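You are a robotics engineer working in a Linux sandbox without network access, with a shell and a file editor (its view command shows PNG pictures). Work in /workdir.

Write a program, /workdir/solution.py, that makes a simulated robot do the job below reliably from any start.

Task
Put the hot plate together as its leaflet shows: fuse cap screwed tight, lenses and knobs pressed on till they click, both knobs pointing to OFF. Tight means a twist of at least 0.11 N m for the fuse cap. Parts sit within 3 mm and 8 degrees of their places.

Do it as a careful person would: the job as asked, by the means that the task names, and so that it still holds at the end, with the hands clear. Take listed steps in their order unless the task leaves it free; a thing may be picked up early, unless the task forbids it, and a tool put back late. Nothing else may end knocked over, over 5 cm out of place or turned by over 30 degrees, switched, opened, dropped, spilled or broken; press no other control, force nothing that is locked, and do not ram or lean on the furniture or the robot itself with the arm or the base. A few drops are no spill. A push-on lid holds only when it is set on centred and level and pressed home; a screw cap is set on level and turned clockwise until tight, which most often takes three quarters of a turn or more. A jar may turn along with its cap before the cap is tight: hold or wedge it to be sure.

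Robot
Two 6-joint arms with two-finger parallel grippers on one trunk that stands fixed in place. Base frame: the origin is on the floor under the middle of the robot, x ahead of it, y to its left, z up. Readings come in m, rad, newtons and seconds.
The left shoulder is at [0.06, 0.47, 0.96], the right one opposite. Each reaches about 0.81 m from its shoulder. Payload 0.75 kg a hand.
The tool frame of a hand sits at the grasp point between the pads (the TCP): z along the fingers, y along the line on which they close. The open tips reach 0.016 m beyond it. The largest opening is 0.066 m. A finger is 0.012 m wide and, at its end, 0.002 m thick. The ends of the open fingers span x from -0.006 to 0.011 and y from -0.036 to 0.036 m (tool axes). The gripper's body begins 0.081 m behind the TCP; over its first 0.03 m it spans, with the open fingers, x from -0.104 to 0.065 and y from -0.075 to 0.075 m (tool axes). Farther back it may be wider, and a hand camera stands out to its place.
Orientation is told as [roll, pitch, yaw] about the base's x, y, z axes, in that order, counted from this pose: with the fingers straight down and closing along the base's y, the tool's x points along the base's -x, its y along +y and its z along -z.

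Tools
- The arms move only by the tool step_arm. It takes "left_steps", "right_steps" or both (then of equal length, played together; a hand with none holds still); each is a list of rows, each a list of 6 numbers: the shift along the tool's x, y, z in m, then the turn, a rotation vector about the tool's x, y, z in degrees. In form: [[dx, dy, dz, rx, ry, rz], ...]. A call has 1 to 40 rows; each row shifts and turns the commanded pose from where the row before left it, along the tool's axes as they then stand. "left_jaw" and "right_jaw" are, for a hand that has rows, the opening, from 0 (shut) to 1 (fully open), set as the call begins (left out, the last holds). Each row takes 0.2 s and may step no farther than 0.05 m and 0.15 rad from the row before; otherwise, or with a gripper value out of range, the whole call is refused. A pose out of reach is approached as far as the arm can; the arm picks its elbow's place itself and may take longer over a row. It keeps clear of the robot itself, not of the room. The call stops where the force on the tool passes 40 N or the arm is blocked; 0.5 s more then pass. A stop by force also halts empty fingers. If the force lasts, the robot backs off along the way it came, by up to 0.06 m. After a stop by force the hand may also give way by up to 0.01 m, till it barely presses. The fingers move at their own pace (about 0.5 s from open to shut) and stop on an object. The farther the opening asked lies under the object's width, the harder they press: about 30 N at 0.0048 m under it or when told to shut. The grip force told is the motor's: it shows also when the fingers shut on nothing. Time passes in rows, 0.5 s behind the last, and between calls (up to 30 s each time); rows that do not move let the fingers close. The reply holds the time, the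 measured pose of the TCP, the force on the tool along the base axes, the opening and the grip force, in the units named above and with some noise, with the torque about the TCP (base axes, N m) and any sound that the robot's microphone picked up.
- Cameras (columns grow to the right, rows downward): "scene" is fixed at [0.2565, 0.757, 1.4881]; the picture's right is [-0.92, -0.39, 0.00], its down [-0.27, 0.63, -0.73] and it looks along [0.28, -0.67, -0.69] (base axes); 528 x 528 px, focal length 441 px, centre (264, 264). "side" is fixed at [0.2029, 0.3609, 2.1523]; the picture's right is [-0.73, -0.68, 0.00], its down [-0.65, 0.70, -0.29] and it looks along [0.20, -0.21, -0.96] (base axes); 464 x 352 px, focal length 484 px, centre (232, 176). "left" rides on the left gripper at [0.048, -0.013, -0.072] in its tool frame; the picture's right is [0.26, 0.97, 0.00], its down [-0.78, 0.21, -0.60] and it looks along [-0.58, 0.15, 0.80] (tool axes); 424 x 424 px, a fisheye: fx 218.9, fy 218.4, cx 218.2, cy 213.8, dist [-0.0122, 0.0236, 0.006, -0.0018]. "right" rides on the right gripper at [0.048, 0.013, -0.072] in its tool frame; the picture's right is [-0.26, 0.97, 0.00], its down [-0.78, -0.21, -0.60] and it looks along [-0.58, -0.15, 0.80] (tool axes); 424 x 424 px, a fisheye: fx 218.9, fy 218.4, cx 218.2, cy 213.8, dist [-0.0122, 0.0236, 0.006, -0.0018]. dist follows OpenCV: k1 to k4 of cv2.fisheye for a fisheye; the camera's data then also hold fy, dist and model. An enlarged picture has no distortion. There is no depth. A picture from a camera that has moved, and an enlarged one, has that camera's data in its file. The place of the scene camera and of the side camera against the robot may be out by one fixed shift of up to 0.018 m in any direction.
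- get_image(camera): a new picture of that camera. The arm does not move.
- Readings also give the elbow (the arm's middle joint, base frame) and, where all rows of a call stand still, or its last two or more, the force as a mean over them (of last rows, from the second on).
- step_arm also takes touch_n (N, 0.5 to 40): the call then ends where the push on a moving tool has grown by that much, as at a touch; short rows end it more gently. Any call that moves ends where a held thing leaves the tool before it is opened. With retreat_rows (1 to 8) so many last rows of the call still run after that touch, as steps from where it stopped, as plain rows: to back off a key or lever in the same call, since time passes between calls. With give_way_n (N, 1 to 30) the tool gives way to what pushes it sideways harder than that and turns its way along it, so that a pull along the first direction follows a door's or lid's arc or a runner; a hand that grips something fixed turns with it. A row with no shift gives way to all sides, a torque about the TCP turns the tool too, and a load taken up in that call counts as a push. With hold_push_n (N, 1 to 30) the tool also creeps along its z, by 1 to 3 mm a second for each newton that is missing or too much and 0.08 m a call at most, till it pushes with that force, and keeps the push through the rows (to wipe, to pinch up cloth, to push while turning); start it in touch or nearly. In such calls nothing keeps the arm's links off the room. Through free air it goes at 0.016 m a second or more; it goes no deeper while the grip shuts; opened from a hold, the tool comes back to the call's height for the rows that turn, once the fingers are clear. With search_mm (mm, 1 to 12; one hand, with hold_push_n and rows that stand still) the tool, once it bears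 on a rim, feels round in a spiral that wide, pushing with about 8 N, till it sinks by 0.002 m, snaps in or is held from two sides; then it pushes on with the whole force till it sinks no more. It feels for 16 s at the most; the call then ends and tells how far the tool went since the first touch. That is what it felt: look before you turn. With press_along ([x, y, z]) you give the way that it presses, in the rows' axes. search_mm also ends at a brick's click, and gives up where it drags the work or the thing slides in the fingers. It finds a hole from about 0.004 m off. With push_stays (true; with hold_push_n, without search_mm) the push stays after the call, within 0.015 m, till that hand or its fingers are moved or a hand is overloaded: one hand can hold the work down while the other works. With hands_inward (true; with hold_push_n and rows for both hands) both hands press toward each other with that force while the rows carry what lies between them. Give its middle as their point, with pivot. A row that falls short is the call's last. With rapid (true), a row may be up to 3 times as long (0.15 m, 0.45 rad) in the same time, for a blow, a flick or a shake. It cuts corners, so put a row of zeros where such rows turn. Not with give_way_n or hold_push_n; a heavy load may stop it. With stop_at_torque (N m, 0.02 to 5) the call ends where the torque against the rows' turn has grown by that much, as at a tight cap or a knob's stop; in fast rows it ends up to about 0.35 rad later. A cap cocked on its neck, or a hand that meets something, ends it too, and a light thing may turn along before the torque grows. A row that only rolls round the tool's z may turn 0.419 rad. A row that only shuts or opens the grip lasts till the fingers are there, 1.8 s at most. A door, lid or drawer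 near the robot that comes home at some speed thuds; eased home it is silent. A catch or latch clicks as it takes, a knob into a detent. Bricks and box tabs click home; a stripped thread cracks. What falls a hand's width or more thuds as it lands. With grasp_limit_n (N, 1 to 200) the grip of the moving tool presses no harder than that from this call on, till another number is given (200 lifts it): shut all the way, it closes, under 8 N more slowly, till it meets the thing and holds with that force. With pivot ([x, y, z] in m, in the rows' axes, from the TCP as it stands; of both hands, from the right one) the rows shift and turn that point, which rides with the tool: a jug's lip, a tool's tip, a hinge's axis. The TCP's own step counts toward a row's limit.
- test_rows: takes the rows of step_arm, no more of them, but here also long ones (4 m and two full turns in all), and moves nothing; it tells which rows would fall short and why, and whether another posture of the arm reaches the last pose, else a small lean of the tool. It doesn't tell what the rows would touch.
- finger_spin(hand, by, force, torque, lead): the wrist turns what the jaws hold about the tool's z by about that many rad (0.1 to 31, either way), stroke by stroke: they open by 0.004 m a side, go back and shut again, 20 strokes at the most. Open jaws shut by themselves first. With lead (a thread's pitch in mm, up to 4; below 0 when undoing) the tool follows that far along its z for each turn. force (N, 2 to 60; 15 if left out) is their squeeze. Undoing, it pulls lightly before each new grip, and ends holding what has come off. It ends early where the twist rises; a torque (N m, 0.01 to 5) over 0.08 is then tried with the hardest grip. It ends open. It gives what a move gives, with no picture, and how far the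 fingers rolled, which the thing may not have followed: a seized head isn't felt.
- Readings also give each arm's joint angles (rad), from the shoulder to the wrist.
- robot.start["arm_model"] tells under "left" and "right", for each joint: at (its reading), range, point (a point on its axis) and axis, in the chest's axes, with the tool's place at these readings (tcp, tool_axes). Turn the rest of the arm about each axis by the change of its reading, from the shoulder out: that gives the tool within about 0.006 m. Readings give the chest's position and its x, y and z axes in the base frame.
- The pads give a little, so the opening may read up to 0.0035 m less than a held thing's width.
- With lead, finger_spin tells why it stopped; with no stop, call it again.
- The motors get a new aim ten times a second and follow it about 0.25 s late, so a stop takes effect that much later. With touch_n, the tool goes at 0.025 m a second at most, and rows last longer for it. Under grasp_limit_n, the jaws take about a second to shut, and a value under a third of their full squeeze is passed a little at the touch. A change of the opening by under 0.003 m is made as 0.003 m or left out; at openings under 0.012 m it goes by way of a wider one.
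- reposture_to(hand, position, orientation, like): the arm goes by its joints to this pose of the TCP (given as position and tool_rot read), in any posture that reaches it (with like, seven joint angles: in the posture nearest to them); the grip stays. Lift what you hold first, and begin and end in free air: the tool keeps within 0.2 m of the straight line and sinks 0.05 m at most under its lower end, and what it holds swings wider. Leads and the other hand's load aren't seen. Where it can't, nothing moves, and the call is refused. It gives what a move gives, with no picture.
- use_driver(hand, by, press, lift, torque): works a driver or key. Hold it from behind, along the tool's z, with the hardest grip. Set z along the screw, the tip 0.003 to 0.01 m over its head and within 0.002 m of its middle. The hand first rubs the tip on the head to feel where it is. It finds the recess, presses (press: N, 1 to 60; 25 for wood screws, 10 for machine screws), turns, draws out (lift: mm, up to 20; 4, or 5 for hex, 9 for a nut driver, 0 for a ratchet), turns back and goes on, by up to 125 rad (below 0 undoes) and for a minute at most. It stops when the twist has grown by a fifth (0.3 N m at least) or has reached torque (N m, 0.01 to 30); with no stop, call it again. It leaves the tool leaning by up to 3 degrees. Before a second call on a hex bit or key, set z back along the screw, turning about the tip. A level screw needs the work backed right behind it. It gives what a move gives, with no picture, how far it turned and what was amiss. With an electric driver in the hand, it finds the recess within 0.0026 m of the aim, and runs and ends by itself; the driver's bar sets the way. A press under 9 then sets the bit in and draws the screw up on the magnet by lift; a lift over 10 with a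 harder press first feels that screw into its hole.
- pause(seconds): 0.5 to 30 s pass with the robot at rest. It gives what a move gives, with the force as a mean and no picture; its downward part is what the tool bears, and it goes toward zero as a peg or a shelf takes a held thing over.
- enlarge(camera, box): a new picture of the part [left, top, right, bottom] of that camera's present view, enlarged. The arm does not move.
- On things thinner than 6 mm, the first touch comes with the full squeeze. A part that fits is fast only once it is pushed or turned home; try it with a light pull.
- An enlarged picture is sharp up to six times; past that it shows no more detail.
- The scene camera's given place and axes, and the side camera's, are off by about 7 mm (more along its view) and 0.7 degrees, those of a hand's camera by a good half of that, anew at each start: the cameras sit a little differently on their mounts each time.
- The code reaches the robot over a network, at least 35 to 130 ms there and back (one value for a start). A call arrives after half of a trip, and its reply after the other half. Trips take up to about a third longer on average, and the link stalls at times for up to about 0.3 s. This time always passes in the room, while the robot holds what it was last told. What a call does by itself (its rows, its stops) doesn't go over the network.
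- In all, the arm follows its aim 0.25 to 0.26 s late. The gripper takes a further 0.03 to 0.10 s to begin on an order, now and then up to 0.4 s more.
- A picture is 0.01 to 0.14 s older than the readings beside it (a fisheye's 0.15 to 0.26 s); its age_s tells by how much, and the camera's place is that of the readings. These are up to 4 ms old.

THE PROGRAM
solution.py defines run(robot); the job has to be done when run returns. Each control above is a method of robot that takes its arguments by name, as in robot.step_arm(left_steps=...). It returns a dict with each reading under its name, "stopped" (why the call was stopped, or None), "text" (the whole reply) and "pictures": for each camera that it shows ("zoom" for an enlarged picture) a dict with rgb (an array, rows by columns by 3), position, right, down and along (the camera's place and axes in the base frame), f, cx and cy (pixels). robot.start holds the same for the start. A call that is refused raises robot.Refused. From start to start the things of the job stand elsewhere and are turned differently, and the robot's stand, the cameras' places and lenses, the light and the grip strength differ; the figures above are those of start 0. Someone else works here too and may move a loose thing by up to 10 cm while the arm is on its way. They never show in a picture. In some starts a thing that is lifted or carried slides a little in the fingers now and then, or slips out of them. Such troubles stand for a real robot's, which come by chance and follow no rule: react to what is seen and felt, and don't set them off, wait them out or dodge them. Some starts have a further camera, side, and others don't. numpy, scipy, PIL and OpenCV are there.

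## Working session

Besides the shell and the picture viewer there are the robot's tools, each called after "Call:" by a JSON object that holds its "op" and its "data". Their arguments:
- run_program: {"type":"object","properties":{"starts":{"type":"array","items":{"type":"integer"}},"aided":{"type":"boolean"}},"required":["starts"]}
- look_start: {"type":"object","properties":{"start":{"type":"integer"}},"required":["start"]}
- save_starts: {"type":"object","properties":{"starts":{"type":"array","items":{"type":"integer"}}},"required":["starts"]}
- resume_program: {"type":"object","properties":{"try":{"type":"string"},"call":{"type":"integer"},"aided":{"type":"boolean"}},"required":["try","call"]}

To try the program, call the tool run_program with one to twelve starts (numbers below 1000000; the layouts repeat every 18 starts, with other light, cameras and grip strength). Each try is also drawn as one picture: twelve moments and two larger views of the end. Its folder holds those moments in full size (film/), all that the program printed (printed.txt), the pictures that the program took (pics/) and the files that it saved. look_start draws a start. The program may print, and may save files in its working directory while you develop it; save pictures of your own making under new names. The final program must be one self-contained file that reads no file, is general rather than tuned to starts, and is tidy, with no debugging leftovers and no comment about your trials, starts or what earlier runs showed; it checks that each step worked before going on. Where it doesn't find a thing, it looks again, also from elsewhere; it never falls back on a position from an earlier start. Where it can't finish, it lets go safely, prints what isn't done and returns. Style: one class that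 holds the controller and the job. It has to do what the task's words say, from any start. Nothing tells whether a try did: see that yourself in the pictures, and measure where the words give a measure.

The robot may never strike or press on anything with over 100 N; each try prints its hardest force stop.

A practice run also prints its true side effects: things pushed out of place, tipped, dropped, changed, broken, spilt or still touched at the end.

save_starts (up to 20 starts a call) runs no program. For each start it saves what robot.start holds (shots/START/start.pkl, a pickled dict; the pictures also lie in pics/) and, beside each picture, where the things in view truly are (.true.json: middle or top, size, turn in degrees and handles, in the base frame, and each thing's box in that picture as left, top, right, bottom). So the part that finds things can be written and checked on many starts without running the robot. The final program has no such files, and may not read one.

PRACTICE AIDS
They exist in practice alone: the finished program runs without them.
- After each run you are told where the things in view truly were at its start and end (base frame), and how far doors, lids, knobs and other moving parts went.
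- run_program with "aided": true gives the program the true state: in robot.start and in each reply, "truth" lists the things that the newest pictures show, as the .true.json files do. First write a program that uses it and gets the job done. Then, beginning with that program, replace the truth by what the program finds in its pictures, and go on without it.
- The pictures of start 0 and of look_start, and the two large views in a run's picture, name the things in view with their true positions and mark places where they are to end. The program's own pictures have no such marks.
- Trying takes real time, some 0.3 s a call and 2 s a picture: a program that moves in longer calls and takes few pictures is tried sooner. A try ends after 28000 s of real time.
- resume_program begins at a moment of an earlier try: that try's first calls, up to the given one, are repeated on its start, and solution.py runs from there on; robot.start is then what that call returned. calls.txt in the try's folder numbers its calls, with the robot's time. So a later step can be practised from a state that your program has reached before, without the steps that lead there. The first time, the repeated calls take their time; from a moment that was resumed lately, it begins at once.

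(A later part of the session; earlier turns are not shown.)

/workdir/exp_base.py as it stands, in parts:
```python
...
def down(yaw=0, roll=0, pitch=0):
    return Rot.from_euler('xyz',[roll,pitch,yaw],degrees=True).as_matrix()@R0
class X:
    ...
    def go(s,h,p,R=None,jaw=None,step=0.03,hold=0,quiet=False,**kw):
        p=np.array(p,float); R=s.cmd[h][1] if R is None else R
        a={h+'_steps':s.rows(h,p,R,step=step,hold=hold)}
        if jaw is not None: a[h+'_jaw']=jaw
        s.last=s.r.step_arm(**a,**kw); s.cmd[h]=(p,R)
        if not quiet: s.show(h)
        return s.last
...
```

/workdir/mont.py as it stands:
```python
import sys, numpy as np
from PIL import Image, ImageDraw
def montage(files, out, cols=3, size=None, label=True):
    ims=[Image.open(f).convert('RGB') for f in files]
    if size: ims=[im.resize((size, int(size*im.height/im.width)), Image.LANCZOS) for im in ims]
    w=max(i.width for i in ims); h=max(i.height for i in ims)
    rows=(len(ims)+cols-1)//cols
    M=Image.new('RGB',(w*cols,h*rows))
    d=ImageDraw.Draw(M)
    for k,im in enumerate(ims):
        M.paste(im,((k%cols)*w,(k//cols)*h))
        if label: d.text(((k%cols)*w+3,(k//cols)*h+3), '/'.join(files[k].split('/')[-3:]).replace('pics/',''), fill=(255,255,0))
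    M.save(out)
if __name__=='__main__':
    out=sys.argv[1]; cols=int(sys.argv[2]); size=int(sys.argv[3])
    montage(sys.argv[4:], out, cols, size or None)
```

Call:
{"op": "run_program", "data": {"starts": [0]}}

```text
start 0: the program ran to its end; ended at 55 s after 66 calls; force stops 0; side effects: none; picture: runs/003_start0/film.png
truly, at the start (base frame, m): large chrome bowl middle [0.48, 0.37, 0.768], turned -90.0 degrees; large heating element middle [0.658, 0.37, 0.77], turned -90.0 degrees; small chrome bowl middle [0.441, -0.292, 0.768], turned 57.0 degrees; small heating element middle [0.658, -0.26, 0.77], turned -90.0 degrees; cartridge fuse middle [0.427, 0.075, 0.776], turned -90.0 degrees; control knob middle [0.429, 0.25, 0.763], turned -65.0 degrees; control knob middle [0.412, -0.111, 0.763], turned -98.0 degrees; red lamp lens middle [0.415, 0.184, 0.76], turned -25.0 degrees; red lamp lens middle [0.386, 0.057, 0.748], turned 20.0 degrees; green lamp lens middle [0.448, -0.038, 0.76], turned 92.0 degrees; fuse cap middle [0.441, -0.167, 0.764], turned 58.0 degrees; hot plate middle [0.612, 0.055, 0.788], turned -90.0 degrees; hot plate parts board middle [0.575, 0.055, 0.755], turned -90.0 degrees
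truly, at the end (base frame, m): large chrome bowl middle [0.48, 0.37, 0.768], turned -90.0 degrees; large heating element middle [0.658, 0.37, 0.77], turned -90.0 degrees; small chrome bowl middle [0.441, -0.292, 0.768], turned 57.0 degrees; small heating element middle [0.658, -0.26, 0.77], turned -90.0 degrees; cartridge fuse middle [0.427, 0.075, 0.776], turned -90.0 degrees; control knob middle [0.429, 0.25, 0.763], turned -65.0 degrees; control knob middle [0.412, -0.111, 0.763], turned -98.0 degrees; red lamp lens middle [0.415, 0.184, 0.76], turned -25.0 degrees; red lamp lens middle [0.386, 0.057, 0.748], turned 20.0 degrees; green lamp lens middle [0.448, -0.038, 0.76], turned 92.0 degrees; fuse cap middle [0.441, -0.167, 0.764], turned 58.0 degrees; hot plate middle [0.612, 0.055, 0.788], turned -90.0 degrees; hot plate parts board middle [0.575, 0.055, 0.755], turned -90.0 degrees; hot plate leaflet middle [0.929, 0.259, 0.873], turned -84.0 degrees; folded teal t-shirt middle [0.585, 0.585, 0.771], turned -89.0 degrees
0.  ] F [0.9, -0.1, -1.6] w 0.0661 None []
 left t 41.4 cmd [0.45  0.15  0.905] err mm [-1.3  1.1 -4.1] deg [ 0.29  0.69 -0.  ] F [2.4, -1.4, -1.0] w 0.0661 None []
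 left t 42.2 cmd [0.45  0.15  0.904] err mm [-0.5  0.4 -2.9] deg [ 0.11  0.52 -0.  ] F [4.4, -3.6, 0.3] w 0.0661 None []
 left t 43.1 cmd [0.45  0.15  0.903] err mm [-0.4  0.3 -1.9] deg [0.   0.52 0.  ] F [3.6, -4.2, 0.6] w 0.0661 None []
 left t 43.9 cmd [0.45  0.15  0.902] err mm [ 0.2 -0.3 -1.1] deg [-0.11  0.29  0.  ] F [5.8, -6.0, 3.1] w 0.0661 None []
 left t 44.7 cmd [0.45  0.15  0.901] err mm [ 0.1 -0.3 -0.2] deg [-0.11  0.29  0.  ] F [4.7, -4.4, 2.2] w 0.0661 None []
 left t 45.5 cmd [0.45 0.15 0.9 ] err mm [ 0.3 -0.5  0.6] deg [-0.23  0.17  0.  ] F [5.3, -4.1, 2.7] w 0.0661 None []
 left t 49.2 cmd [0.45 0.15 0.9 ] err mm [ 0.1 -0.3  0.3] deg [-0.23  0.29 -0.11] F [3.5, -2.7, 1.6] w 0.0661 None []
 left t 50.6 cmd [0.5  0.15 0.86] err mm [-3.4  2.6  0.2] deg [-0.17  0.11  0.11] F [-14.0, 9.9, -0.8] w 0.0661 None []
 left t 52.5 cmd [0.5  0.15 0.86] err mm [-2.8  2.2 -0.1] deg [-0.29  0.11  0.11] F [-11.0, 7.2, 1.3] w 0.0203 None []
 left t 54.3 cmd [0.5  0.15 0.86] err mm [-2.7  2.1 -0.1] deg [-0.29  0.11  0.11] F [-11.8, 8.1, 1.1] w 0.0 None []
{'position': array([0.4499, 0.1398, 0.9325]), 'right': array([-0.2584,  0.966 , -0.0033]), 'down': array([0.7763, 0.2097, 0.5945]), 'along': array([ 0.5748,  0.1511, -0.8042]), 'f': 611.5, 'cx': 205.9, 'cy': 191.6, 'age_s': 0.205}
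{'position': array([0.4499, 0.1398, 0.9325]), 'right': array([-0.2584,  0.966 , -0.0033]), 'down': array([0.7763, 0.2097, 0.5945]), 'along': array([ 0.5749,  0.1511, -0.8042]), 'f': 208.6, 'cx': 447.1, 'cy': 447.1, 'age_s': 0.191}
{'position': array([0.4499, 0.1398, 0.9325]), 'right': array([-0.2584,  0.966 , -0.0033]), 'down': array([0.7763, 0.2097, 0.5945]), 'along': array([ 0.5749,  0.151 , -0.8042]), 'f': 195.3, 'cx': 218.3, 'cy': 209.4, 'age_s': 0.187}
{'position': array([0.4499, 0.1398, 0.9325]), 'right': array([-0.2584,  0.966 , -0.0033]), 'down': array([0.7763, 0.2098, 0.5945]), 'along': array([ 0.5749,  0.151 , -0.8041]), 'f': 529.9, 'cx': 206.8, 'cy': 308.6, 'age_s': 0.193, 'rgb': (424, 424, 3)}
{'position': array([0.4499, 0.1398, 0.9325]), 'right': array([-0.2584,  0.966 , -0.0033]), 'down': array([0.7763, 0.2098, 0.5945]), 'along': array([ 0.5749,  0.151 , -0.8041]), 'f': 218.9, 'cx': 218.2, 'cy': 213.8, 'fy': 218.4, 'dist': array([-0.0122,  0.0236,  0.006 , -0.0018]), 'model': 'fisheye', 'age_s': 0.213}
```

```bash
cd /workdir; R=$(ls -d runs/* | tail -1); cat $R/printed.txt; ls $R/pics
```

```text
 left t 1.8 cmd [0.4  0.15 0.98] err mm [-2.2  3.4  1.1] deg [-0.    0.29  0.17] F [-9.7, 8.5, -1.3] w 0.0661 None []
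clock: 1.8
left_position: [0.3978, 0.1534, 0.9811]
left_tool_rot: [0.0, 0.005, 0.003]
left_contact_force: [-9.7, 8.5, -1.3]
left_torque: [0.2, 0.18, 0.03]
left_grip_width: 0.0661
left_finger_force: 0.1
left_joint angles: [0.752, 0.379, 0.0, 1.312, 0.003, 1.456, 0.754]
left_elbow: [0.181, 0.3569, 1.2172]
right_position: [0.3242, -0.1396, 1.059]
right_tool_rot: [-0.012, 0.009, 0.003]
right_contact_force: [1.9, 2.5, 0.5]
right_torque: [-0.02, 0.1, 0.01]
right_grip_width: 0.0661
right_finger_force: 0.0
right_joint angles: [0.897, 0.232, 0.0, 1.271, 0.0, 1.655, 0.892]
right_elbow: [0.139, -0.3709, 1.2381]
left joints allow a turn about the tool's z of: [3.665, -2.269]
chest position: [0.0001, 0.0001, 0.9601]
chest axes: [[1.0, 0.0, 0.0], [0.0, 1.0, 0.0], [0.0, 0.0, 1.0]]
['stopped', 'text', 'clock', 'left_position', 'left_tool_rot', 'left_contact_force', 'left_torque', 'left_grip_width', 'left_finger_force', 'left_joint angles', 'left_elbow', 'right_position', 'right_tool_rot', 'right_contact_force', 'right_torque', 'right_grip_width', 'right_finger_force', 'right_joint angles', 'right_elbow', "left joints allow a turn about the tool's z of", 'chest position', 'chest axes', 'pictures']
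taken
['stopped', 'text', 'taken', 'pictures']
 left t 3.4 cmd [0.4  0.15 0.98] err mm [-1.8  3.   1.1] deg [-0.11  0.17  0.17] F [-8.2, 8.0, -2.2] w 0.0661 None []
 left t 4.8 cmd [0.45 0.15 0.9 ] err mm [-2.6  3.6  2.4] deg [0.11 0.4  0.11] F [-9.7, 8.5, -0.9] w 0.0661 None []
 left t 5.8 cmd [0.451 0.15  0.9  ] err mm [-2.1  2.5  2.4] deg [-0.11  0.17  0.11] F [-10.7, 9.3, -0.5] w 0.0661 None []
 left t 6.6 cmd [0.452 0.15  0.9  ] err mm [-2.   1.4  1.9] deg [-0.11  0.11  0.  ] F [-11.2, 8.8, -1.2] w 0.0661 None []
 left t 7.4 cmd [0.453 0.15  0.9  ] err mm [-1.5  0.4  1.3] deg [-0.17  0.11  0.  ] F [-11.3, 8.8, -1.6] w 0.0661 None []
 left t 8.3 cmd [0.454 0.15  0.9  ] err mm [-2.3  0.7  1.4] deg [-0.17  0.11  0.  ] F [-10.6, 8.8, -1.3] w 0.0661 None []
 left t 9.1 cmd [0.455 0.15  0.9  ] err mm [-1.6  0.4  0.8] deg [-0.17  0.    0.  ] F [-11.2, 9.3, -0.4] w 0.0661 None []
 left t 10.0 cmd [0.456 0.15  0.9  ] err mm [-2.5  0.3  0.9] deg [-0.17  0.    0.  ] F [-11.7, 9.2, -1.7] w 0.0661 None []
 left t 10.8 cmd [0.457 0.15  0.9  ] err mm [-1.9 -0.4  1.6] deg [-0.17  0.    0.  ] F [-12.0, 9.5, -1.9] w 0.0661 None []
 left t 11.7 cmd [0.458 0.15  0.9  ] err mm [-1.7 -1.3  0.8] deg [-0.17  0.    0.  ] F [-11.2, 9.5, -0.8] w 0.0661 None []
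 left t 12.6 cmd [0.457 0.15  0.9  ] err mm [-0.5 -1.5  0.8] deg [-0.17  0.    0.  ] F [-2.3, 1.6, 1.7] w 0.0661 None []
 left t 13.4 cmd [0.456 0.15  0.9  ] err mm [ 0.2 -1.3  0.2] deg [-0.17  0.11  0.  ] F [5.6, -3.8, 2.8] w 0.0661 None []
 left t 14.3 cmd [0.455 0.15  0.9  ] err mm [ 1.  -1.1 -0.2] deg [-0.17  0.11  0.  ] F [5.9, -4.1, 0.6] w 0.0661 None []
 left t 15.1 cmd [0.454 0.15  0.9  ] err mm [ 1.1 -0.5 -1.4] deg [0.   0.29 0.  ] F [7.5, -5.8, 1.7] w 0.0661 None []
 left t 15.9 cmd [0.453 0.15  0.9  ] err mm [ 1.8 -0.2 -2.3] deg [0.  0.4 0. ] F [7.5, -6.6, 0.1] w 0.0661 None []
 left t 16.8 cmd [0.452 0.15  0.9  ] err mm [ 0.6  0.1 -5. ] deg [ 0.23  0.63 -0.12] F [10.3, -7.7, 0.4] w 0.0661 None []
 left t 17.6 cmd [0.451 0.15  0.9  ] err mm [ 0.6  0.2 -6.4] deg [ 0.29  0.69 -0.  ] F [11.2, -9.6, 0.0] w 0.0661 None []
 left t 18.5 cmd [0.45 0.15 0.9 ] err mm [ 0.1  0.  -7.6] deg [ 0.4   0.92 -0.  ] F [12.8, -10.3, 0.1] w 0.0661 None []
 left t 19.3 cmd [0.45  0.151 0.9  ] err mm [-0.6 -0.7 -8.6] deg [ 0.52  1.03 -0.  ] F [13.0, -10.6, -1.0] w 0.0661 None []
 left t 20.3 cmd [0.45  0.152 0.9  ] err mm [ -1.4  -0.8 -10.5] deg [ 0.57  1.09 -0.01] F [13.7, -11.6, -0.6] w 0.0661 None []
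 left t 21.1 cmd [0.45  0.153 0.9  ] err mm [-2.2 -1.3 -9.9] deg [ 0.57  1.09 -0.01] F [13.8, -11.8, -0.9] w 0.0661 None []
 left t 22.0 cmd [0.45  0.154 0.9  ] err mm [ -2.   -1.2 -10.4] deg [ 0.57  1.09 -0.01] F [13.8, -11.4, -1.1] w 0.0661 None []
 left t 22.8 cmd [0.45  0.155 0.9  ] err mm [ -0.9  -1.  -10.1] deg [0.57 1.09 0.11] F [12.2, -10.5, -2.7] w 0.0661 None []
 left t 23.6 cmd [0.45  0.156 0.9  ] err mm [-1.8 -1.3 -9.5] deg [0.57 1.09 0.11] F [13.8, -11.3, -1.2] w 0.0661 None []
 left t 24.7 cmd [0.45  0.157 0.9  ] err mm [ -1.9  -1.5 -10.1] deg [ 0.57  1.09 -0.01] F [14.4, -12.2, -1.0] w 0.0661 None []
 left t 25.5 cmd [0.45  0.158 0.9  ] err mm [-1.9 -1.8 -9.5] deg [ 0.57  1.09 -0.01] F [14.7, -11.6, -1.8] w 0.0661 None []
 left t 26.3 cmd [0.45  0.157 0.9  ] err mm [-1.9 -0.8 -9.4] deg [ 0.57  1.09 -0.01] F [8.2, -7.0, -2.0] w 0.0661 None []
 left t 27.2 cmd [0.45  0.156 0.9  ] err mm [-1.9  0.2 -9.2] deg [ 0.52  1.09 -0.  ] F [2.5, -1.9, -3.2] w 0.0661 None []
 left t 28.0 cmd [0.45  0.155 0.9  ] err mm [-1.3  1.  -8.6] deg [ 0.52  1.03 -0.  ] F [-3.9, 2.8, -4.8] w 0.0661 None []
 left t 28.8 cmd [0.45  0.154 0.9  ] err mm [-1.2  1.8 -8.2] deg [ 0.4   0.92 -0.  ] F [-2.2, 2.6, -4.9] w 0.0661 None []
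 left t 29.7 cmd [0.45  0.153 0.9  ] err mm [-1.4  2.4 -7.8] deg [ 0.4   0.92 -0.  ] F [-2.6, 3.3, -3.5] w 0.0661 None []
 left t 30.5 cmd [0.45  0.152 0.9  ] err mm [-1.5  3.  -7.6] deg [ 0.4   0.92 -0.  ] F [-4.3, 3.0, -3.9] w 0.0661 None []
 left t 31.4 cmd [0.45  0.151 0.9  ] err mm [-1.4  1.7 -5.6] deg [ 0.23  0.57 -0.  ] F [-6.0, 4.0, -3.1] w 0.0661 None []
 left t 32.2 cmd [0.45 0.15 0.9 ] err mm [-0.4  0.7 -2.3] deg [0.  0.4 0. ] F [-8.7, 7.2, -1.8] w 0.0661 None []
 left t 33.0 cmd [0.45  0.15  0.901] err mm [-0.3  0.6 -3.1] deg [0.  0.4 0. ] F [-1.0, 1.5, -1.4] w 0.0661 None []
 left t 33.9 cmd [0.45  0.15  0.902] err mm [-0.6  0.7 -4. ] deg [0.   0.52 0.  ] F [-0.8, 0.5, -1.3] w 0.0661 None []
 left t 34.7 cmd [0.45  0.15  0.903] err mm [-1.3  1.1 -5.2] deg [ 0.23  0.57 -0.  ] F [-5.5, 4.4, -3.9] w 0.0661 None []
 left t 35.6 cmd [0.45  0.15  0.904] err mm [-1.2  1.  -6. ] deg [ 0.23  0.57 -0.  ] F [-4.2, 4.2, -3.7] w 0.0661 None []
 left t 36.4 cmd [0.45  0.15  0.905] err mm [-1.4  1.1 -6.8] deg [ 0.23  0.69 -0.  ] F [-0.4, 1.6, -3.9] w 0.0661 None []
 left t 37.2 cmd [0.45  0.15  0.906] err mm [-1.6  1.4 -7.4] deg [ 0.29  0.8  -0.  ] F [-0.9, 0.5, -3.7] w 0.0661 None []
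 left t 38.1 cmd [0.45  0.15  0.907] err mm [-1.8  1.6 -8.2] deg [ 0.29  0.8  -0.  ] F [-0.1, -0.7, -4.7] w 0.0661 None []
 left t 38.9 cmd [0.45  0.15  0.908] err mm [-1.7  1.6 -7.6] deg [ 0.4   0.92 -0.  ] F [-3.8, 3.7, -4.4] w 0.0661 None []
 left t 39.7 cmd [0.45  0.15  0.907] err mm [-1.6  1.5 -6.4] deg [ 0.29  0.8  -0.  ] F [0.7, 0.0, -2.7] w 0.0661 None []
 left t 40.5 cmd [0.45  0.15  0.906] err mm [-1.5  1.4 -5.2] deg [ 0.29  0.8  -0.  ] F [0.9, -0.1, -1.6] w 0.0661 None []
 left t 41.4 cmd [0.45  0.15  0.905] err mm [-1.3  1.1 -4.1] deg [ 0.29  0.69 -0.  ] F [2.4, -1.4, -1.0] w 0.0661 None []
 left t 42.2 cmd [0.45  0.15  0.904] err mm [-0.5  0.4 -2.9] deg [ 0.11  0.52 -0.  ] F [4.4, -3.6, 0.3] w 0.0661 None []
 left t 43.1 cmd [0.45  0.15  0.903] err mm [-0.4  0.3 -1.9] deg [0.   0.52 0.  ] F [3.6, -4.2, 0.6] w 0.0661 None []
 left t 43.9 cmd [0.45  0.15  0.902] err mm [ 0.2 -0.3 -1.1] deg [-0.11  0.29  0.  ] F [5.8, -6.0, 3.1] w 0.0661 None []
 left t 44.7 cmd [0.45  0.15  0.901] err mm [ 0.1 -0.3 -0.2] deg [-0.11  0.29  0.  ] F [4.7, -4.4, 2.2] w 0.0661 None []
 left t 45.5 cmd [0.45 0.15 0.9 ] err mm [ 0.3 -0.5  0.6] deg [-0.23  0.17  0.  ] F [5.3, -4.1, 2.7] w 0.0661 None []
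 left t 49.2 cmd [0.45 0.15 0.9 ] err mm [ 0.1 -0.3  0.3] deg [-0.23  0.29 -0.11] F [3.5, -2.7, 1.6] w 0.0661 None []
 left t 50.6 cmd [0.5  0.15 0.86] err mm [-3.4  2.6  0.2] deg [-0.17  0.11  0.11] F [-14.0, 9.9, -0.8] w 0.0661 None []
 left t 52.5 cmd [0.5  0.15 0.86] err mm [-2.8  2.2 -0.1] deg [-0.29  0.11  0.11] F [-11.0, 7.2, 1.3] w 0.0203 None []
 left t 54.3 cmd [0.5  0.15 0.86] err mm [-2.7  2.1 -0.1] deg [-0.29  0.11  0.11] F [-11.8, 8.1, 1.1] w 0.0 None []
{'position': array([0.4499, 0.1398, 0.9325]), 'right': array([-0.2584,  0.966 , -0.0033]), 'down': array([0.7763, 0.2097, 0.5945]), 'along': array([ 0.5748,  0.1511, -0.8042]), 'f': 611.5, 'cx': 205.9, 'cy': 191.6, 'age_s': 0.205}
{'position': array([0.4499, 0.1398, 0.9325]), 'right': array([-0.2584,  0.966 , -0.0033]), 'down': array([0.7763, 0.2097, 0.5945]), 'along': array([ 0.5749,  0.1511, -0.8042]), 'f': 208.6, 'cx': 447.1, 'cy': 447.1, 'age_s': 0.191}
{'position': array([0.4499, 0.1398, 0.9325]), 'right': array([-0.2584,  0.966 , -0.0033]), 'down': array([0.7763, 0.2097, 0.5945]), 'along': array([ 0.5749,  0.151 , -0.8042]), 'f': 195.3, 'cx': 218.3, 'cy': 209.4, 'age_s': 0.187}
{'position': array([0.4499, 0.1398, 0.9325]), 'right': array([-0.2584,  0.966 , -0.0033]), 'down': array([0.7763, 0.2098, 0.5945]), 'along': array([ 0.5749,  0.151 , -0.8041]), 'f': 529.9, 'cx': 206.8, 'cy': 308.6, 'age_s': 0.193, 'rgb': (424, 424, 3)}
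{'position': array([0.4499, 0.1398, 0.9325]), 'right': array([-0.2584,  0.966 , -0.0033]), 'down': array([0.7763, 0.2098, 0.5945]), 'along': array([ 0.5749,  0.151 , -0.8041]), 'f': 218.9, 'cx': 218.2, 'cy': 213.8, 'fy': 218.4, 'dist': array([-0.0122,  0.0236,  0.006 , -0.0018]), 'model': 'fisheye', 'age_s': 0.213}
000_left.json
000_left.png
000_right.json
000_right.png
000_scene.json
000_scene.png
000_side.json
000_side.png
002_left.json
002_left.png
005_left.json
005_left.png
064_left.json
064_left.png
066_left.json
066_left.png
068_left.json
068_left.png
071_left.json
071_left.png
072_zoom.json
072_zoom.png
073_zoom.json
073_zoom.png
074_zoom.json
074_zoom.png
075_zoom.json
075_zoom.png
076_left.json
076_left.png
```

```bash
cd /workdir; P=runs/003_start0/pics; python3 mont.py tmp/a.png 3 530 $P/002_left.png $P/005_left.png $P/066_left.png $P/068_left.png $P/071_left.png $P/07[2-5]_zoom.png
```

```text
(no output)
```

View /workdir/tmp/a.png

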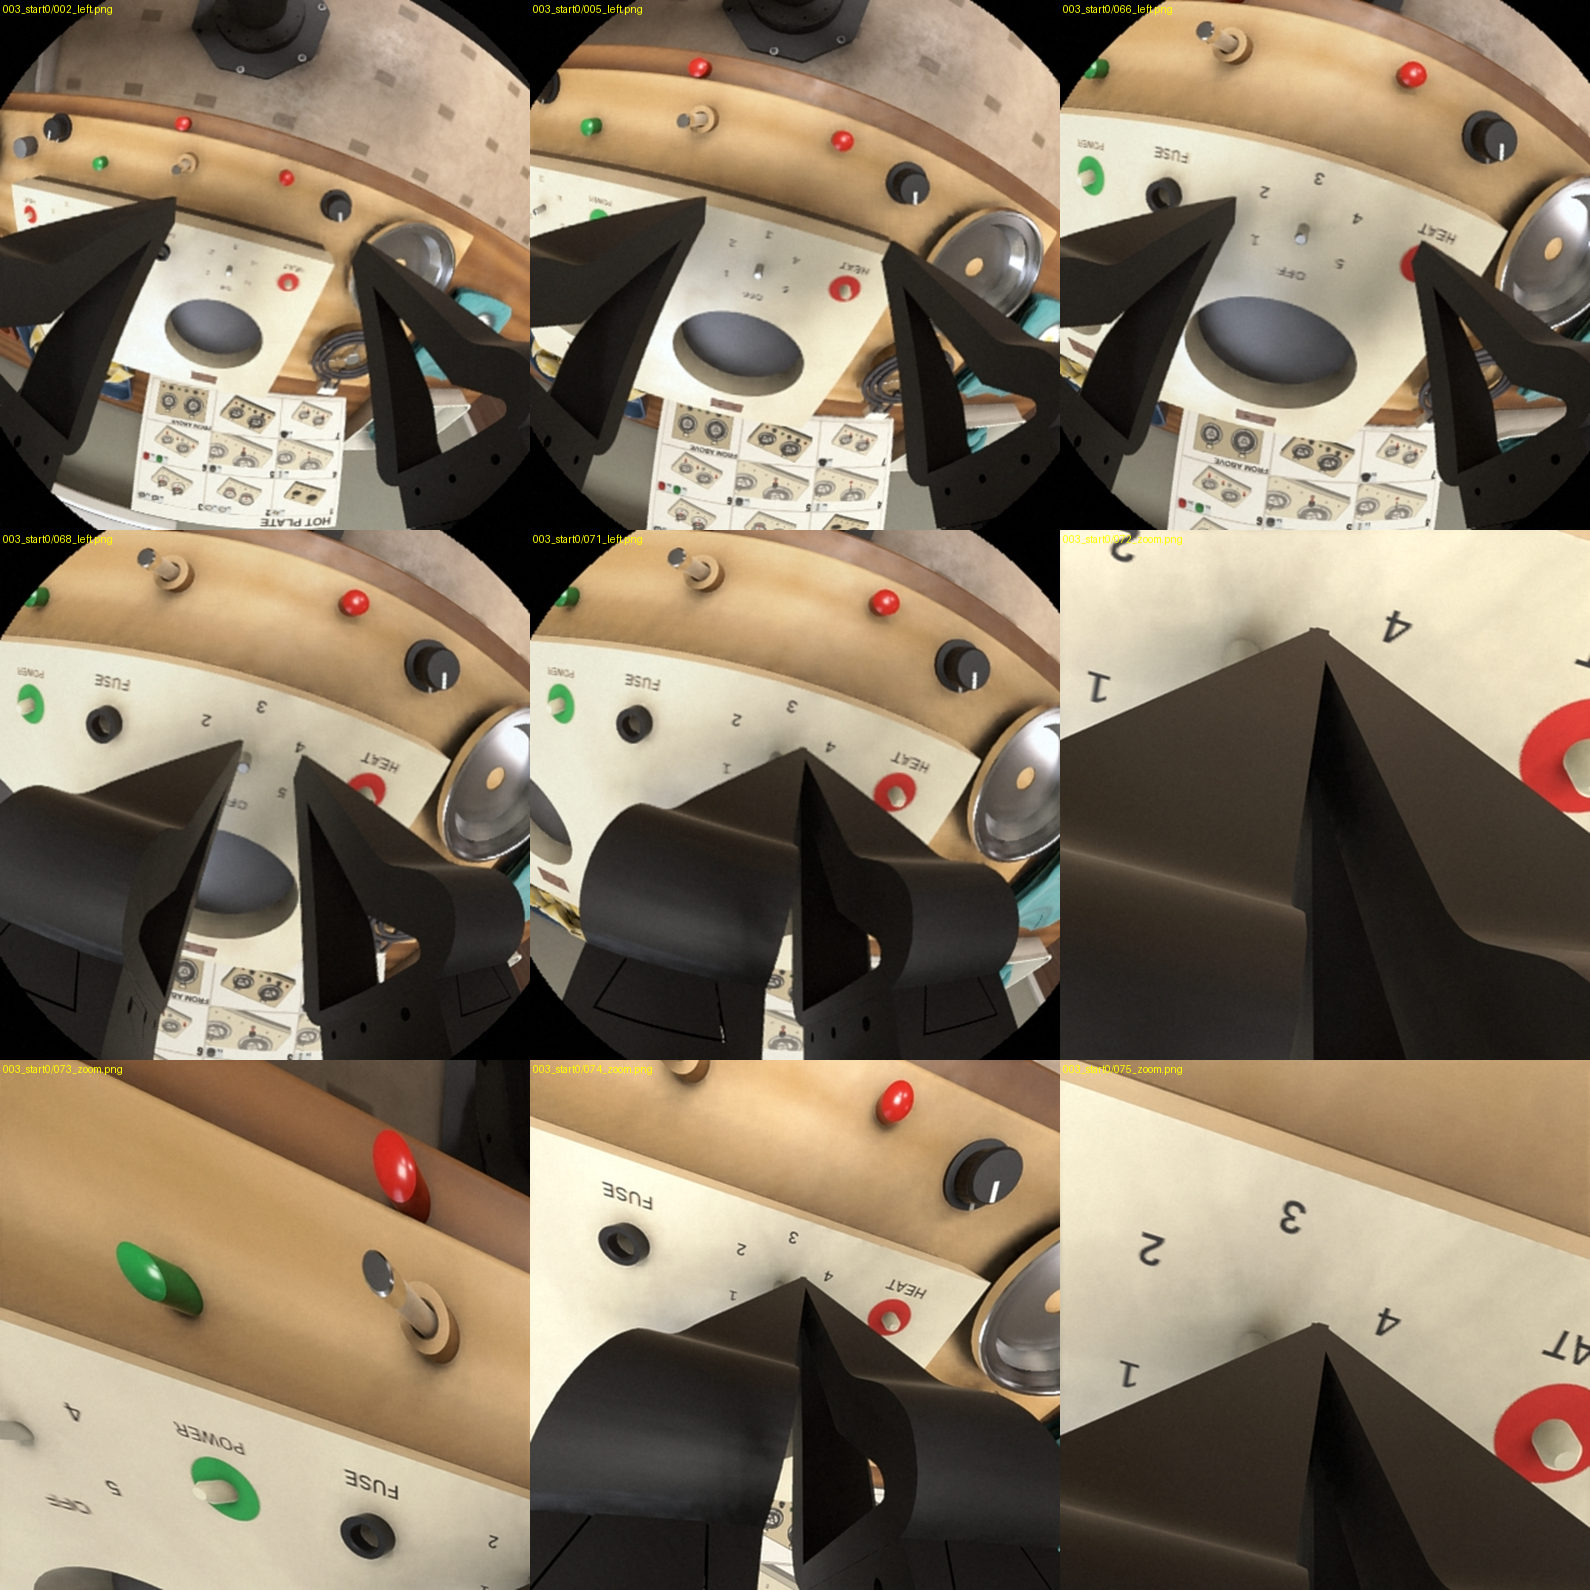

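```bash
cd /workdir; df -h . | tail -1; cat >> exp_base.py <<'EOF'
    def snap(s,h,box=None,tag=''):
        r=s.r.get_image(camera=h) if box is None else s.r.enlarge(camera=h,box=[int(b) for b in box])
        pic=r['pictures'][h if box is None else 'zoom']
        s.log.append(dict(cam=h,box=box,tag=tag,pic=pic,last={k:v for k,v in s.last.items() if k not in('pictures','text')},cmd=dict(s.cmd)))
        return pic
    def save(s):
        pickle.dump(dict(log=s.log,start={k:v for k,v in s.r.start.items()}),open('log.pkl','wb'))
EOF
cat exp_base.py > solution.py; cat >> solution.py <<'EOF'
def run(robot):
    x=X(robot)
    rng=np.random.default_rng(0)
    for h,o,sg in (('left','right',1),('right','left',-1)):
        x.go(o,[0.25,-0.5*sg,1.1],down(),step=0.045)
        for k in range(36):
            p=[rng.uniform(0.42,0.62),0.055+sg*rng.uniform(-0.10,0.25),rng.uniform(0.87,1.0)]
            R=down(rng.uniform(-70,70)-sg*10,rng.uniform(-10,10),rng.uniform(-15,15))
            x.go(h,p,R,step=0.045,hold=2)
            x.snap(h)
            if k%6==0: x.snap(h,[110,110,330,330])
        x.go(h,[0.45,0.2*sg,1.0],down(),step=0.045)
    x.go('right',[0.25,-0.5,1.1],down(),step=0.045)
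    x.save()
EOF
```

```text
/dev/vda        252G  1.5G   80G   2% /
```

Call:
{"op": "run_program", "data": {"starts": [0]}}

```text
start 0: the program ran to its end; ended at 212 s after 161 calls; force stops 0; side effects: none; picture: runs/004_start0/film.png
truly, at the start (base frame, m): large chrome bowl middle [0.48, 0.37, 0.768], turned -90.0 degrees; large heating element middle [0.658, 0.37, 0.77], turned -90.0 degrees; small chrome bowl middle [0.441, -0.292, 0.768], turned 57.0 degrees; small heating element middle [0.658, -0.26, 0.77], turned -90.0 degrees; cartridge fuse middle [0.427, 0.075, 0.776], turned -90.0 degrees; control knob middle [0.429, 0.25, 0.763], turned -65.0 degrees; control knob middle [0.412, -0.111, 0.763], turned -98.0 degrees; red lamp lens middle [0.415, 0.184, 0.76], turned -25.0 degrees; red lamp lens middle [0.386, 0.057, 0.748], turned 20.0 degrees; green lamp lens middle [0.448, -0.038, 0.76], turned 92.0 degrees; fuse cap middle [0.441, -0.167, 0.764], turned 58.0 degrees; hot plate middle [0.612, 0.055, 0.788], turned -90.0 degrees; hot plate parts board middle [0.575, 0.055, 0.755], turned -90.0 degrees
truly, at the end (base frame, m): large chrome bowl middle [0.48, 0.37, 0.768], turned -90.0 degrees; large heating element middle [0.658, 0.37, 0.77], turned -90.0 degrees; small chrome bowl middle [0.441, -0.292, 0.768], turned 57.0 degrees; small heating element middle [0.658, -0.26, 0.77], turned -90.0 degrees; cartridge fuse middle [0.427, 0.075, 0.776], turned -90.0 degrees; control knob middle [0.429, 0.25, 0.763], turned -65.0 degrees; control knob middle [0.412, -0.111, 0.763], turned -98.0 degrees; red lamp lens middle [0.415, 0.184, 0.76], turned -25.0 degrees; red lamp lens middle [0.386, 0.057,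 0.748], turned 20.0 degrees; green lamp lens middle [0.448, -0.038, 0.76], turned 92.0 degrees; fuse cap middle [0.441, -0.167, 0.764], turned 58.0 degrees; flax oil bottle middle [0.755, -0.62, 0.779], turned -90.0 degrees; bamboo tray middle [0.55, -0.52, 0.755], turned -90.0 degrees; pumice stone middle [0.755, -0.685, 0.765], turned -90.0 degrees; pan wax tin middle [0.755, -0.545, 0.758], turned -90.0 degrees; palm brush middle [0.755, -0.47, 0.771], turned -90.0 degrees
15.8   60.58] F [-3.5, -2.2, 0.0] w 0.0661 None []
 right t 163.0 cmd [ 0.5778 -0.0399  0.8989] err mm [-11.7 -90.    4.5] deg [  6.93 -14.05  60.51] F [7.0, 5.2, -3.5] w 0.0661 None []
 right t 166.2 cmd [ 0.5634 -0.0711  0.9495] err mm [ 14.  -96.5  14.2] deg [  6.93 -15.33  60.85] F [-13.9, -7.9, -2.9] w 0.0661 None []
 right t 167.4 cmd [ 0.4988 -0.1922  0.9901] err mm [110.2 -33.4 -16.3] deg [  3.22 -15.96  53.24] F [-9.0, -2.4, 0.3] w 0.0661 None []
 right t 171.8 cmd [0.4473 0.0456 0.9631] err mm [ -55.4 -163.6  -53.3] deg [  2.79 -15.46  53.72] F [10.0, 8.7, -2.0] w 0.0661 None []
 right t 175.8 cmd [ 0.5844 -0.0497  0.932 ] err mm [-34.3 -12.2  -1. ] deg [  3.17 -16.21  54.03] F [-12.6, -11.5, -1.8] w 0.0661 None []
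 right t 178.0 cmd [0.536  0.0881 0.9968] err mm [-133.9 -114.4  -37.8] deg [  2.18 -15.41  54.5 ] F [10.9, 16.1, -0.9] w 0.0661 None []
 right t 181.7 cmd [ 0.4665 -0.1071  0.9537] err mm [ 61.3 -83.5 -31.8] deg [  3.12 -15.98  53.94] F [3.6, 1.7, 0.5] w 0.0661 None []
 right t 185.1 cmd [0.524  0.0056 0.8753] err mm [-39.  -73.1 -18.4] deg [  3.06 -16.22  53.87] F [-8.1, -8.8, 1.8] w 0.0661 None []
 right t 186.8 cmd [ 0.5904 -0.1327  0.9209] err mm [-15.7  45.1 -23. ] deg [  7.   -20.3   40.15] F [-7.9, -5.6, 1.1] w 0.0661 None []
 right t 190.0 cmd [ 0.5874 -0.1102  0.9599] err mm [-40.9  27.  -39.2] deg [  6.82 -19.61  40.38] F [18.0, 12.3, -1.1] w 0.0661 None []
 right t 192.5 cmd [0.5696 0.1247 0.9254] err mm [-136.5  -85.7  -16.8] deg [ 11.54 -23.85  62.41] F [-6.2, -8.8, 0.8] w 0.0661 None []
 right t 196.4 cmd [0.439  0.1533 0.912 ] err mm [ -78.1 -205.1  -82. ] deg [ 10.83 -22.89  61.54] F [6.4, 10.8, -5.6] w 0.0661 None []
 right t 199.0 cmd [ 0.4546 -0.0502  0.9946] err mm [  73.9 -112.   -67.1] deg [ 11.33 -23.91  62.02] F [-11.8, -5.6, -1.0] w 0.0661 None []
 right t 200.2 cmd [ 0.6167 -0.138   0.9712] err mm [-31.4  16.1 -27.1] deg [ 10.65 -16.37  47.29] F [-13.2, -7.1, -2.8] w 0.0661 None []
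 right t 204.4 cmd [0.5257 0.0757 0.9711] err mm [-158.7 -121.3  -50.1] deg [  9.75 -15.87  47.7 ] F [9.1, 11.9, -2.1] w 0.0661 None []
 right t 207.6 cmd [ 0.5544 -0.1112  0.8843] err mm [-13.5 -12.2 -35.4] deg [ 10.8  -16.95  47.57] F [-13.1, -8.1, 0.4] w 0.0661 None []
 right t 209.4 cmd [ 0.45 -0.2   1.  ] err mm [ 71.9 -90.  -89.1] deg [ 10.7  -16.11  47.75] F [12.9, 4.6, -2.4] w 0.0661 None []
 right t 211.8 cmd [ 0.25 -0.5   1.1 ] err mm [ 344.5 -153.6 -174.6] deg [ 11.43 -17.14  46.94] F [-15.4, 8.5, -2.1] w 0.0661 None []
```

```bash
cd /workdir; R=$(ls -d runs/* | tail -1); head -20 $R/printed.txt; ls -la $R
```

```text
 right t 2.4 cmd [ 0.25 -0.5   1.1 ] err mm [ 2.4  0.7 -1.5] deg [ 0.57 -0.17  0.  ] F [6.2, -1.4, 4.8] w 0.0661 None []
 left t 4.6 cmd [0.5474 0.0494 0.8753] err mm [-105.3   20.5   74.8] deg [-5.38 -2.47 29.57] F [-7.1, 8.3, -1.3] w 0.0661 None []
 left t 9.7 cmd [0.5413 0.2103 0.9407] err mm [-185.6    0.8   52.1] deg [-4.45 -1.67 29.2 ] F [9.7, -9.3, 0.6] w 0.0661 None []
 left t 12.5 cmd [ 0.5915 -0.0332  0.9649] err mm [-138.9  133.6   63.3] deg [-4.9  -7.94 72.06] F [-7.5, 8.1, -2.8] w 0.0661 None []
 left t 14.8 cmd [0.4799 0.1029 0.8737] err mm [-178.2  -63.2   27. ] deg [-3.06 -8.54 71.34] F [7.5, -17.1, -0.9] w 0.0661 None []
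 left t 18.9 cmd [0.5431 0.0893 0.9996] err mm [-229.1   -1.8   20.4] deg [-2.72 -8.22 60.07] F [4.0, -5.4, -2.0] w 0.0661 None []
 left t 21.3 cmd [0.5577 0.0911 0.8876] err mm [-220.3   13.1   36.2] deg [-4.33 -7.9  60.54] F [0.2, -1.7, 4.8] w 0.0661 None []
 left t 24.1 cmd [0.5172 0.2663 0.9914] err mm [-362.8 -114.3    2.9] deg [-3.63 -8.61 60.47] F [2.3, -10.8, -0.5] w 0.0661 None []
 left t 27.6 cmd [0.5389 0.0733 0.9209] err mm [-202.9    9.    32. ] deg [-3.39 -8.3  60.26] F [-6.5, 9.9, -0.6] w 0.0661 None []
 left t 31.6 cmd [0.4368 0.2464 0.9723] err mm [-304.6 -170.6   -4.6] deg [-3.13 -8.97 60.69] F [0.6, -1.7, -3.5] w 0.0661 None []
 left t 34.8 cmd [0.4872 0.0076 0.9285] err mm [-127.5   -3.    34.3] deg [-2.63 -8.14 57.07] F [-3.6, 8.6, -0.9] w 0.0661 None []
 left t 37.2 cmd [0.5009 0.0245 0.8818] err mm [-142.4    2.9   21.1] deg [-1.29 -8.4  57.44] F [8.0, -11.6, -1.6] w 0.0661 None []
 left t 40.3 cmd [0.4599 0.2847 0.9175] err mm [-342.  -154.1   -3.5] deg [-2.87 -8.77 57.19] F [1.9, -10.9, -2.4] w 0.0661 None []
 left t 42.9 cmd [0.5081 0.2891 0.935 ] err mm [-373.8 -115.6    3.5] deg [-2.71 -8.62 56.53] F [3.2, -8.9, -0.2] w 0.0661 None []
 left t 45.2 cmd [0.6098 0.116  0.9685] err mm [-284.6   53.9   34. ] deg [-2.86 -7.96 57.43] F [-5.8, 6.7, -2.7] w 0.0661 None []
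 left t 47.8 cmd [0.5029 0.2121 0.9624] err mm [-288.2  -77.3   14.8] deg [-1.   -6.95 47.04] F [3.2, -10.3, 0.1] w 0.0661 None []
 left t 49.7 cmd [0.6055 0.2938 0.8719] err mm [-368.3  -26.4   24.2] deg [-1.96 -6.78 46.89] F [3.1, -4.0, 2.4] w 0.0661 None []
 left t 51.9 cmd [0.4498 0.2954 0.9857] err mm [-335.7 -141.6    6.2] deg [-1.83 -6.97 47.05] F [-1.5, 9.2, -3.6] w 0.0661 None []
 left t 54.5 cmd [0.5804 0.2782 0.9046] err mm [-352.9  -41.9   25.4] deg [-2.18 -6.94 47.23] F [0.4, -0.9, 4.3] w 0.0661 None []
 left t 58.0 cmd [0.4281 0.2112 0.9499] err mm [-261.8 -127.4   10. ] deg [-1.37 -6.86 47.39] F [-0.6, 11.0, -2.2] w 0.0661 None []
total 47892
drwxr-xr-x 4 agent agent     4096 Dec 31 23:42 .
drwxr-xr-x 5 agent agent     4096 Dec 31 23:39 ..
-rw-r--r-- 1 agent agent     3250 Jan  1  1970 calls.txt
drwxr-xr-x 2 agent agent     4096 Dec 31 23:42 film
-rw-r--r-- 1 agent agent  1149086 Jan  1  1970 film.png
-rw-r--r-- 1 agent agent 47850481 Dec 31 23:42 log.pkl
drwxr-xr-x 2 agent agent     4096 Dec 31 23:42 pics
-rw-r--r-- 1 agent agent    10281 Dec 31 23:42 printed.txt
-rw-r--r-- 1 agent agent     2727 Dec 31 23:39 solution.py
```

```bash
cd /workdir; python3 - <<'EOF'
import pickle
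d=pickle.load(open('runs/004_start0/log.pkl','rb'))
std=set(d['start'])
for e in d['log'][:8]:
    print({k:v for k,v in e['last'].items() if k not in std or k in('left_joint angles','left_position','left_tool_rot')})
EOF
head -8 runs/004_start0/calls.txt
```

```text
{'left_position': [0.4421, 0.0699, 0.9501], 'left_tool_rot': [0.105, 0.114, -0.84], 'left_joint angles': [0.846, 1.016, 0.0, 0.284, -0.112, 1.953, -0.035], 'left hand out of reach, approached as far as the arm can': 'row 8 (row 8: the arm is stretched; short by 0.016 m and 0.07 rad)', "left joints allow a turn about the tool's z of": [2.967, -2.967]}
{'left_position': [0.4421, 0.0699, 0.9501], 'left_tool_rot': [0.105, 0.114, -0.84], 'left_joint angles': [0.846, 1.016, 0.0, 0.284, -0.112, 1.953, -0.035], 'left hand out of reach, approached as far as the arm can': 'row 8 (row 8: the arm is stretched; short by 0.016 m and 0.07 rad)', "left joints allow a turn about the tool's z of": [2.967, -2.967]}
{'left_position': [0.3557, 0.2111, 0.9928], 'left_tool_rot': [0.051, -0.202, 1.412], 'left_mean force': [9.75, -9.55, 0.76], 'left_joint angles': [0.787, 0.236, 0.0, 1.501, -0.133, 1.566, 2.215], 'right_mean force': [3.89, 0.05, 1.92], "left joints allow a turn about the tool's z of": [5.236, -0.698]}
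{'left_position': [0.4526, 0.1004, 1.0282], 'left_tool_rot': [0.094, -0.127, 0.295], 'left_joint angles': [0.813, 0.873, 0.0, 0.291, -0.171, 1.998, 1.044], 'left hand out of reach, approached as far as the arm can': 'row 10 (row 10: the arm is stretched; short by 0.007 m and 0.052 rad)', "left joints allow a turn about the tool's z of": [4.014, -1.92]}
{'left_position': [0.3017, 0.0397, 0.9007], 'left_tool_rot': [0.078, -0.07, 0.155], 'left_mean force': [7.84, -15.96, -0.99], 'left_joint angles': [1.096, 0.581, 0.0, 1.255, -0.093, 1.36, 1.274], 'right_mean force': [3.26, 0.2, 1.02], "left joints allow a turn about the tool's z of": [4.189, -1.745]}
{'left_position': [0.314, 0.0875, 1.02], 'left_tool_rot': [-0.075, 0.117, 2.037], 'left_joint angles': [1.012, 0.26, 0.0, 1.367, -0.065, 1.391, 3.061], 'left hand out of reach, approached as far as the arm can': 'row 17 (row 17: joint 6 at its end (1 is at the shoulder); short by 0.005 m and 0.087 rad)', "left joints allow a turn about the tool's z of": [6.109, 0.0]}
{'left_position': [0.3374, 0.1042, 0.9238], 'left_tool_rot': [-0.14, -0.124, 1.442], 'left_mean force': [0.43, -1.29, 4.01], 'left_joint angles': [1.004, 0.405, 0.0, 1.478, -0.195, 1.267, 2.494], 'right_mean force': [2.5, 0.04, 0.93], "left joints allow a turn about the tool's z of": [5.411, -0.524]}
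{'left_position': [0.1544, 0.152, 0.9943], 'left_tool_rot': [-0.038, -0.236, 0.546], 'left_mean force': [1.93, -10.19, 0.13], 'left_joint angles': [1.421, -0.037, 0.0, 1.854, -0.236, 1.386, 2.012], 'right_mean force': [2.21, 0.16, 0.73], "left joints allow a turn about the tool's z of": [5.061, -1.047]}
1 2.4 s step_arm
2 4.6 s step_arm
3 4.8 s get_image
4 4.9 s enlarge
5 9.7 s step_arm
6 9.8 s get_image
7 12.5 s step_arm
8 12.6 s get_image
```

```bash
cd /workdir
cat > vis0.py <<'EOF'
import numpy as np, cv2, pickle, json
from PIL import Image
from scipy.spatial.transform import Rotation as Rot
np.set_printoptions(precision=4, suppress=True, linewidth=200)
def loadpic(base):
    d=json.load(open(base+'.json')); d['rgb']=np.array(Image.open(base+'.png').convert('RGB')); return d
class View:
    def __init__(s,pic):
        s.rgb=pic['rgb']; s.p=np.array(pic['position'],float)
        M=np.array([pic['right'],pic['down'],pic['along']],float).T
        u,_,vt=np.linalg.svd(M); s.R=u@vt
        s.f=np.array([pic['f'],pic.get('fy',pic['f'])]); s.c=np.array([pic['cx'],pic['cy']])-0.5
        s.k=np.array(pic['dist']) if 'dist' in pic else None
    def pix(s,q):
        if s.k is None: return q[...,:2]/np.maximum(q[...,2:],1e-6)*s.f+s.c
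        r=np.hypot(q[...,0],q[...,1])+1e-12; t=np.arctan2(r,q[...,2]); t2=t*t
        d=t*(1+t2*(s.k[0]+t2*(s.k[1]+t2*(s.k[2]+t2*s.k[3]))))
        return q[...,:2]*(d/r)[...,None]*s.f+s.c
    def project(s,P): return s.pix((np.asarray(P)-s.p)@s.R)
    def ray(s,uv):
        m=(np.asarray(uv,float)-s.c)/s.f
        if s.k is None: q=np.concatenate([m,np.ones_like(m[...,:1])],-1)
        else:
            d=np.linalg.norm(m,axis=-1)+1e-12; t=d.copy()
            for _ in range(12):
                t2=t*t; t=d/(1+t2*(s.k[0]+t2*(s.k[1]+t2*(s.k[2]+t2*s.k[3]))))
            q=np.concatenate([m*(np.sin(t)/d)[...,None],np.cos(t)[...,None]],-1)
        q=q/np.linalg.norm(q,axis=-1,keepdims=True)
        return q@s.R.T
    def onz(s,uv,z):
        r=s.ray(uv); return s.p+r*((z-s.p[2])/r[...,2:])
    def rect(s,x0,x1,y0,y1,z,res):
        # rows: x decreasing downward ; cols: y decreasing to the right
        X,Y=np.meshgrid(np.arange(x1,x0,-res),np.arange(y1,y0,-res),indexing='ij')
        uv=s.project(np.stack([X,Y,np.full_like(X,z)],-1)).astype(np.float32)
        return cv2.remap(s.rgb,uv[...,0],uv[...,1],cv2.INTER_CUBIC)
EOF
python3 - <<'EOF'
from vis0 import *
from scipy.optimize import least_squares
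v=View(loadpic('runs/002_start0/pics/007_zoom'))
uv=np.array([(19.5,309.5),(247,44.5),(507,106),(344.5,412)])
print(v.onz(uv,0.812))
R0,p0=v.R.copy(),v.p.copy()
def res(a):
    v.R=Rot.from_rotvec(a[:3]).as_matrix()@R0; v.p=p0+a[3:6]
    w=a[6]
    P=np.array([[w,.2,0],[w,-.2,0],[-w,-.2,0],[-w,.2,0]])
    return np.r_[(v.project(P+[.612,.055,.812])-uv).ravel(), a[:3]*20, a[3:6]*10]
r=least_squares(res,[0,0,0,0,0,0,.136]); print(r.x,res(r.x))
im=v.rect(.612-.15,.612+.15,.055-.22,.055+.22,.812,0.0003)
for x in np.arange(-.14,.15,.02): 
    y=int((0.15-x)/0.0003); cv2.line(im,(0,y),(2000,y),(0,0,255),1); cv2.putText(im,f'{x*1000:.0f}',(0,y),0,0.4,(255,255,0))
for x in np.arange(-.2,.21,.02): 
    y=int((0.22-x)/0.0003); cv2.line(im,(y,0),(y,2000),(0,0,255),1); cv2.putText(im,f'{x*1000:.0f}',(y,12),0,0.4,(255,255,0))
Image.fromarray(im).save('tmp/a.png')
EOF
```

```text
[[ 0.7545  0.2308  0.812 ]
 [ 0.7578 -0.1778  0.812 ]
 [ 0.4851 -0.1783  0.812 ]
 [ 0.4798  0.2281  0.812 ]]
[-0.0119  0.0095 -0.0167  0.0224  0.0207 -0.0263  0.1319] [ 0.0741 -0.0982 -0.0802  0.1111  0.0657 -0.1178 -0.0631  0.1025 -0.2378  0.1908 -0.3334  0.2241  0.207  -0.2629]
```

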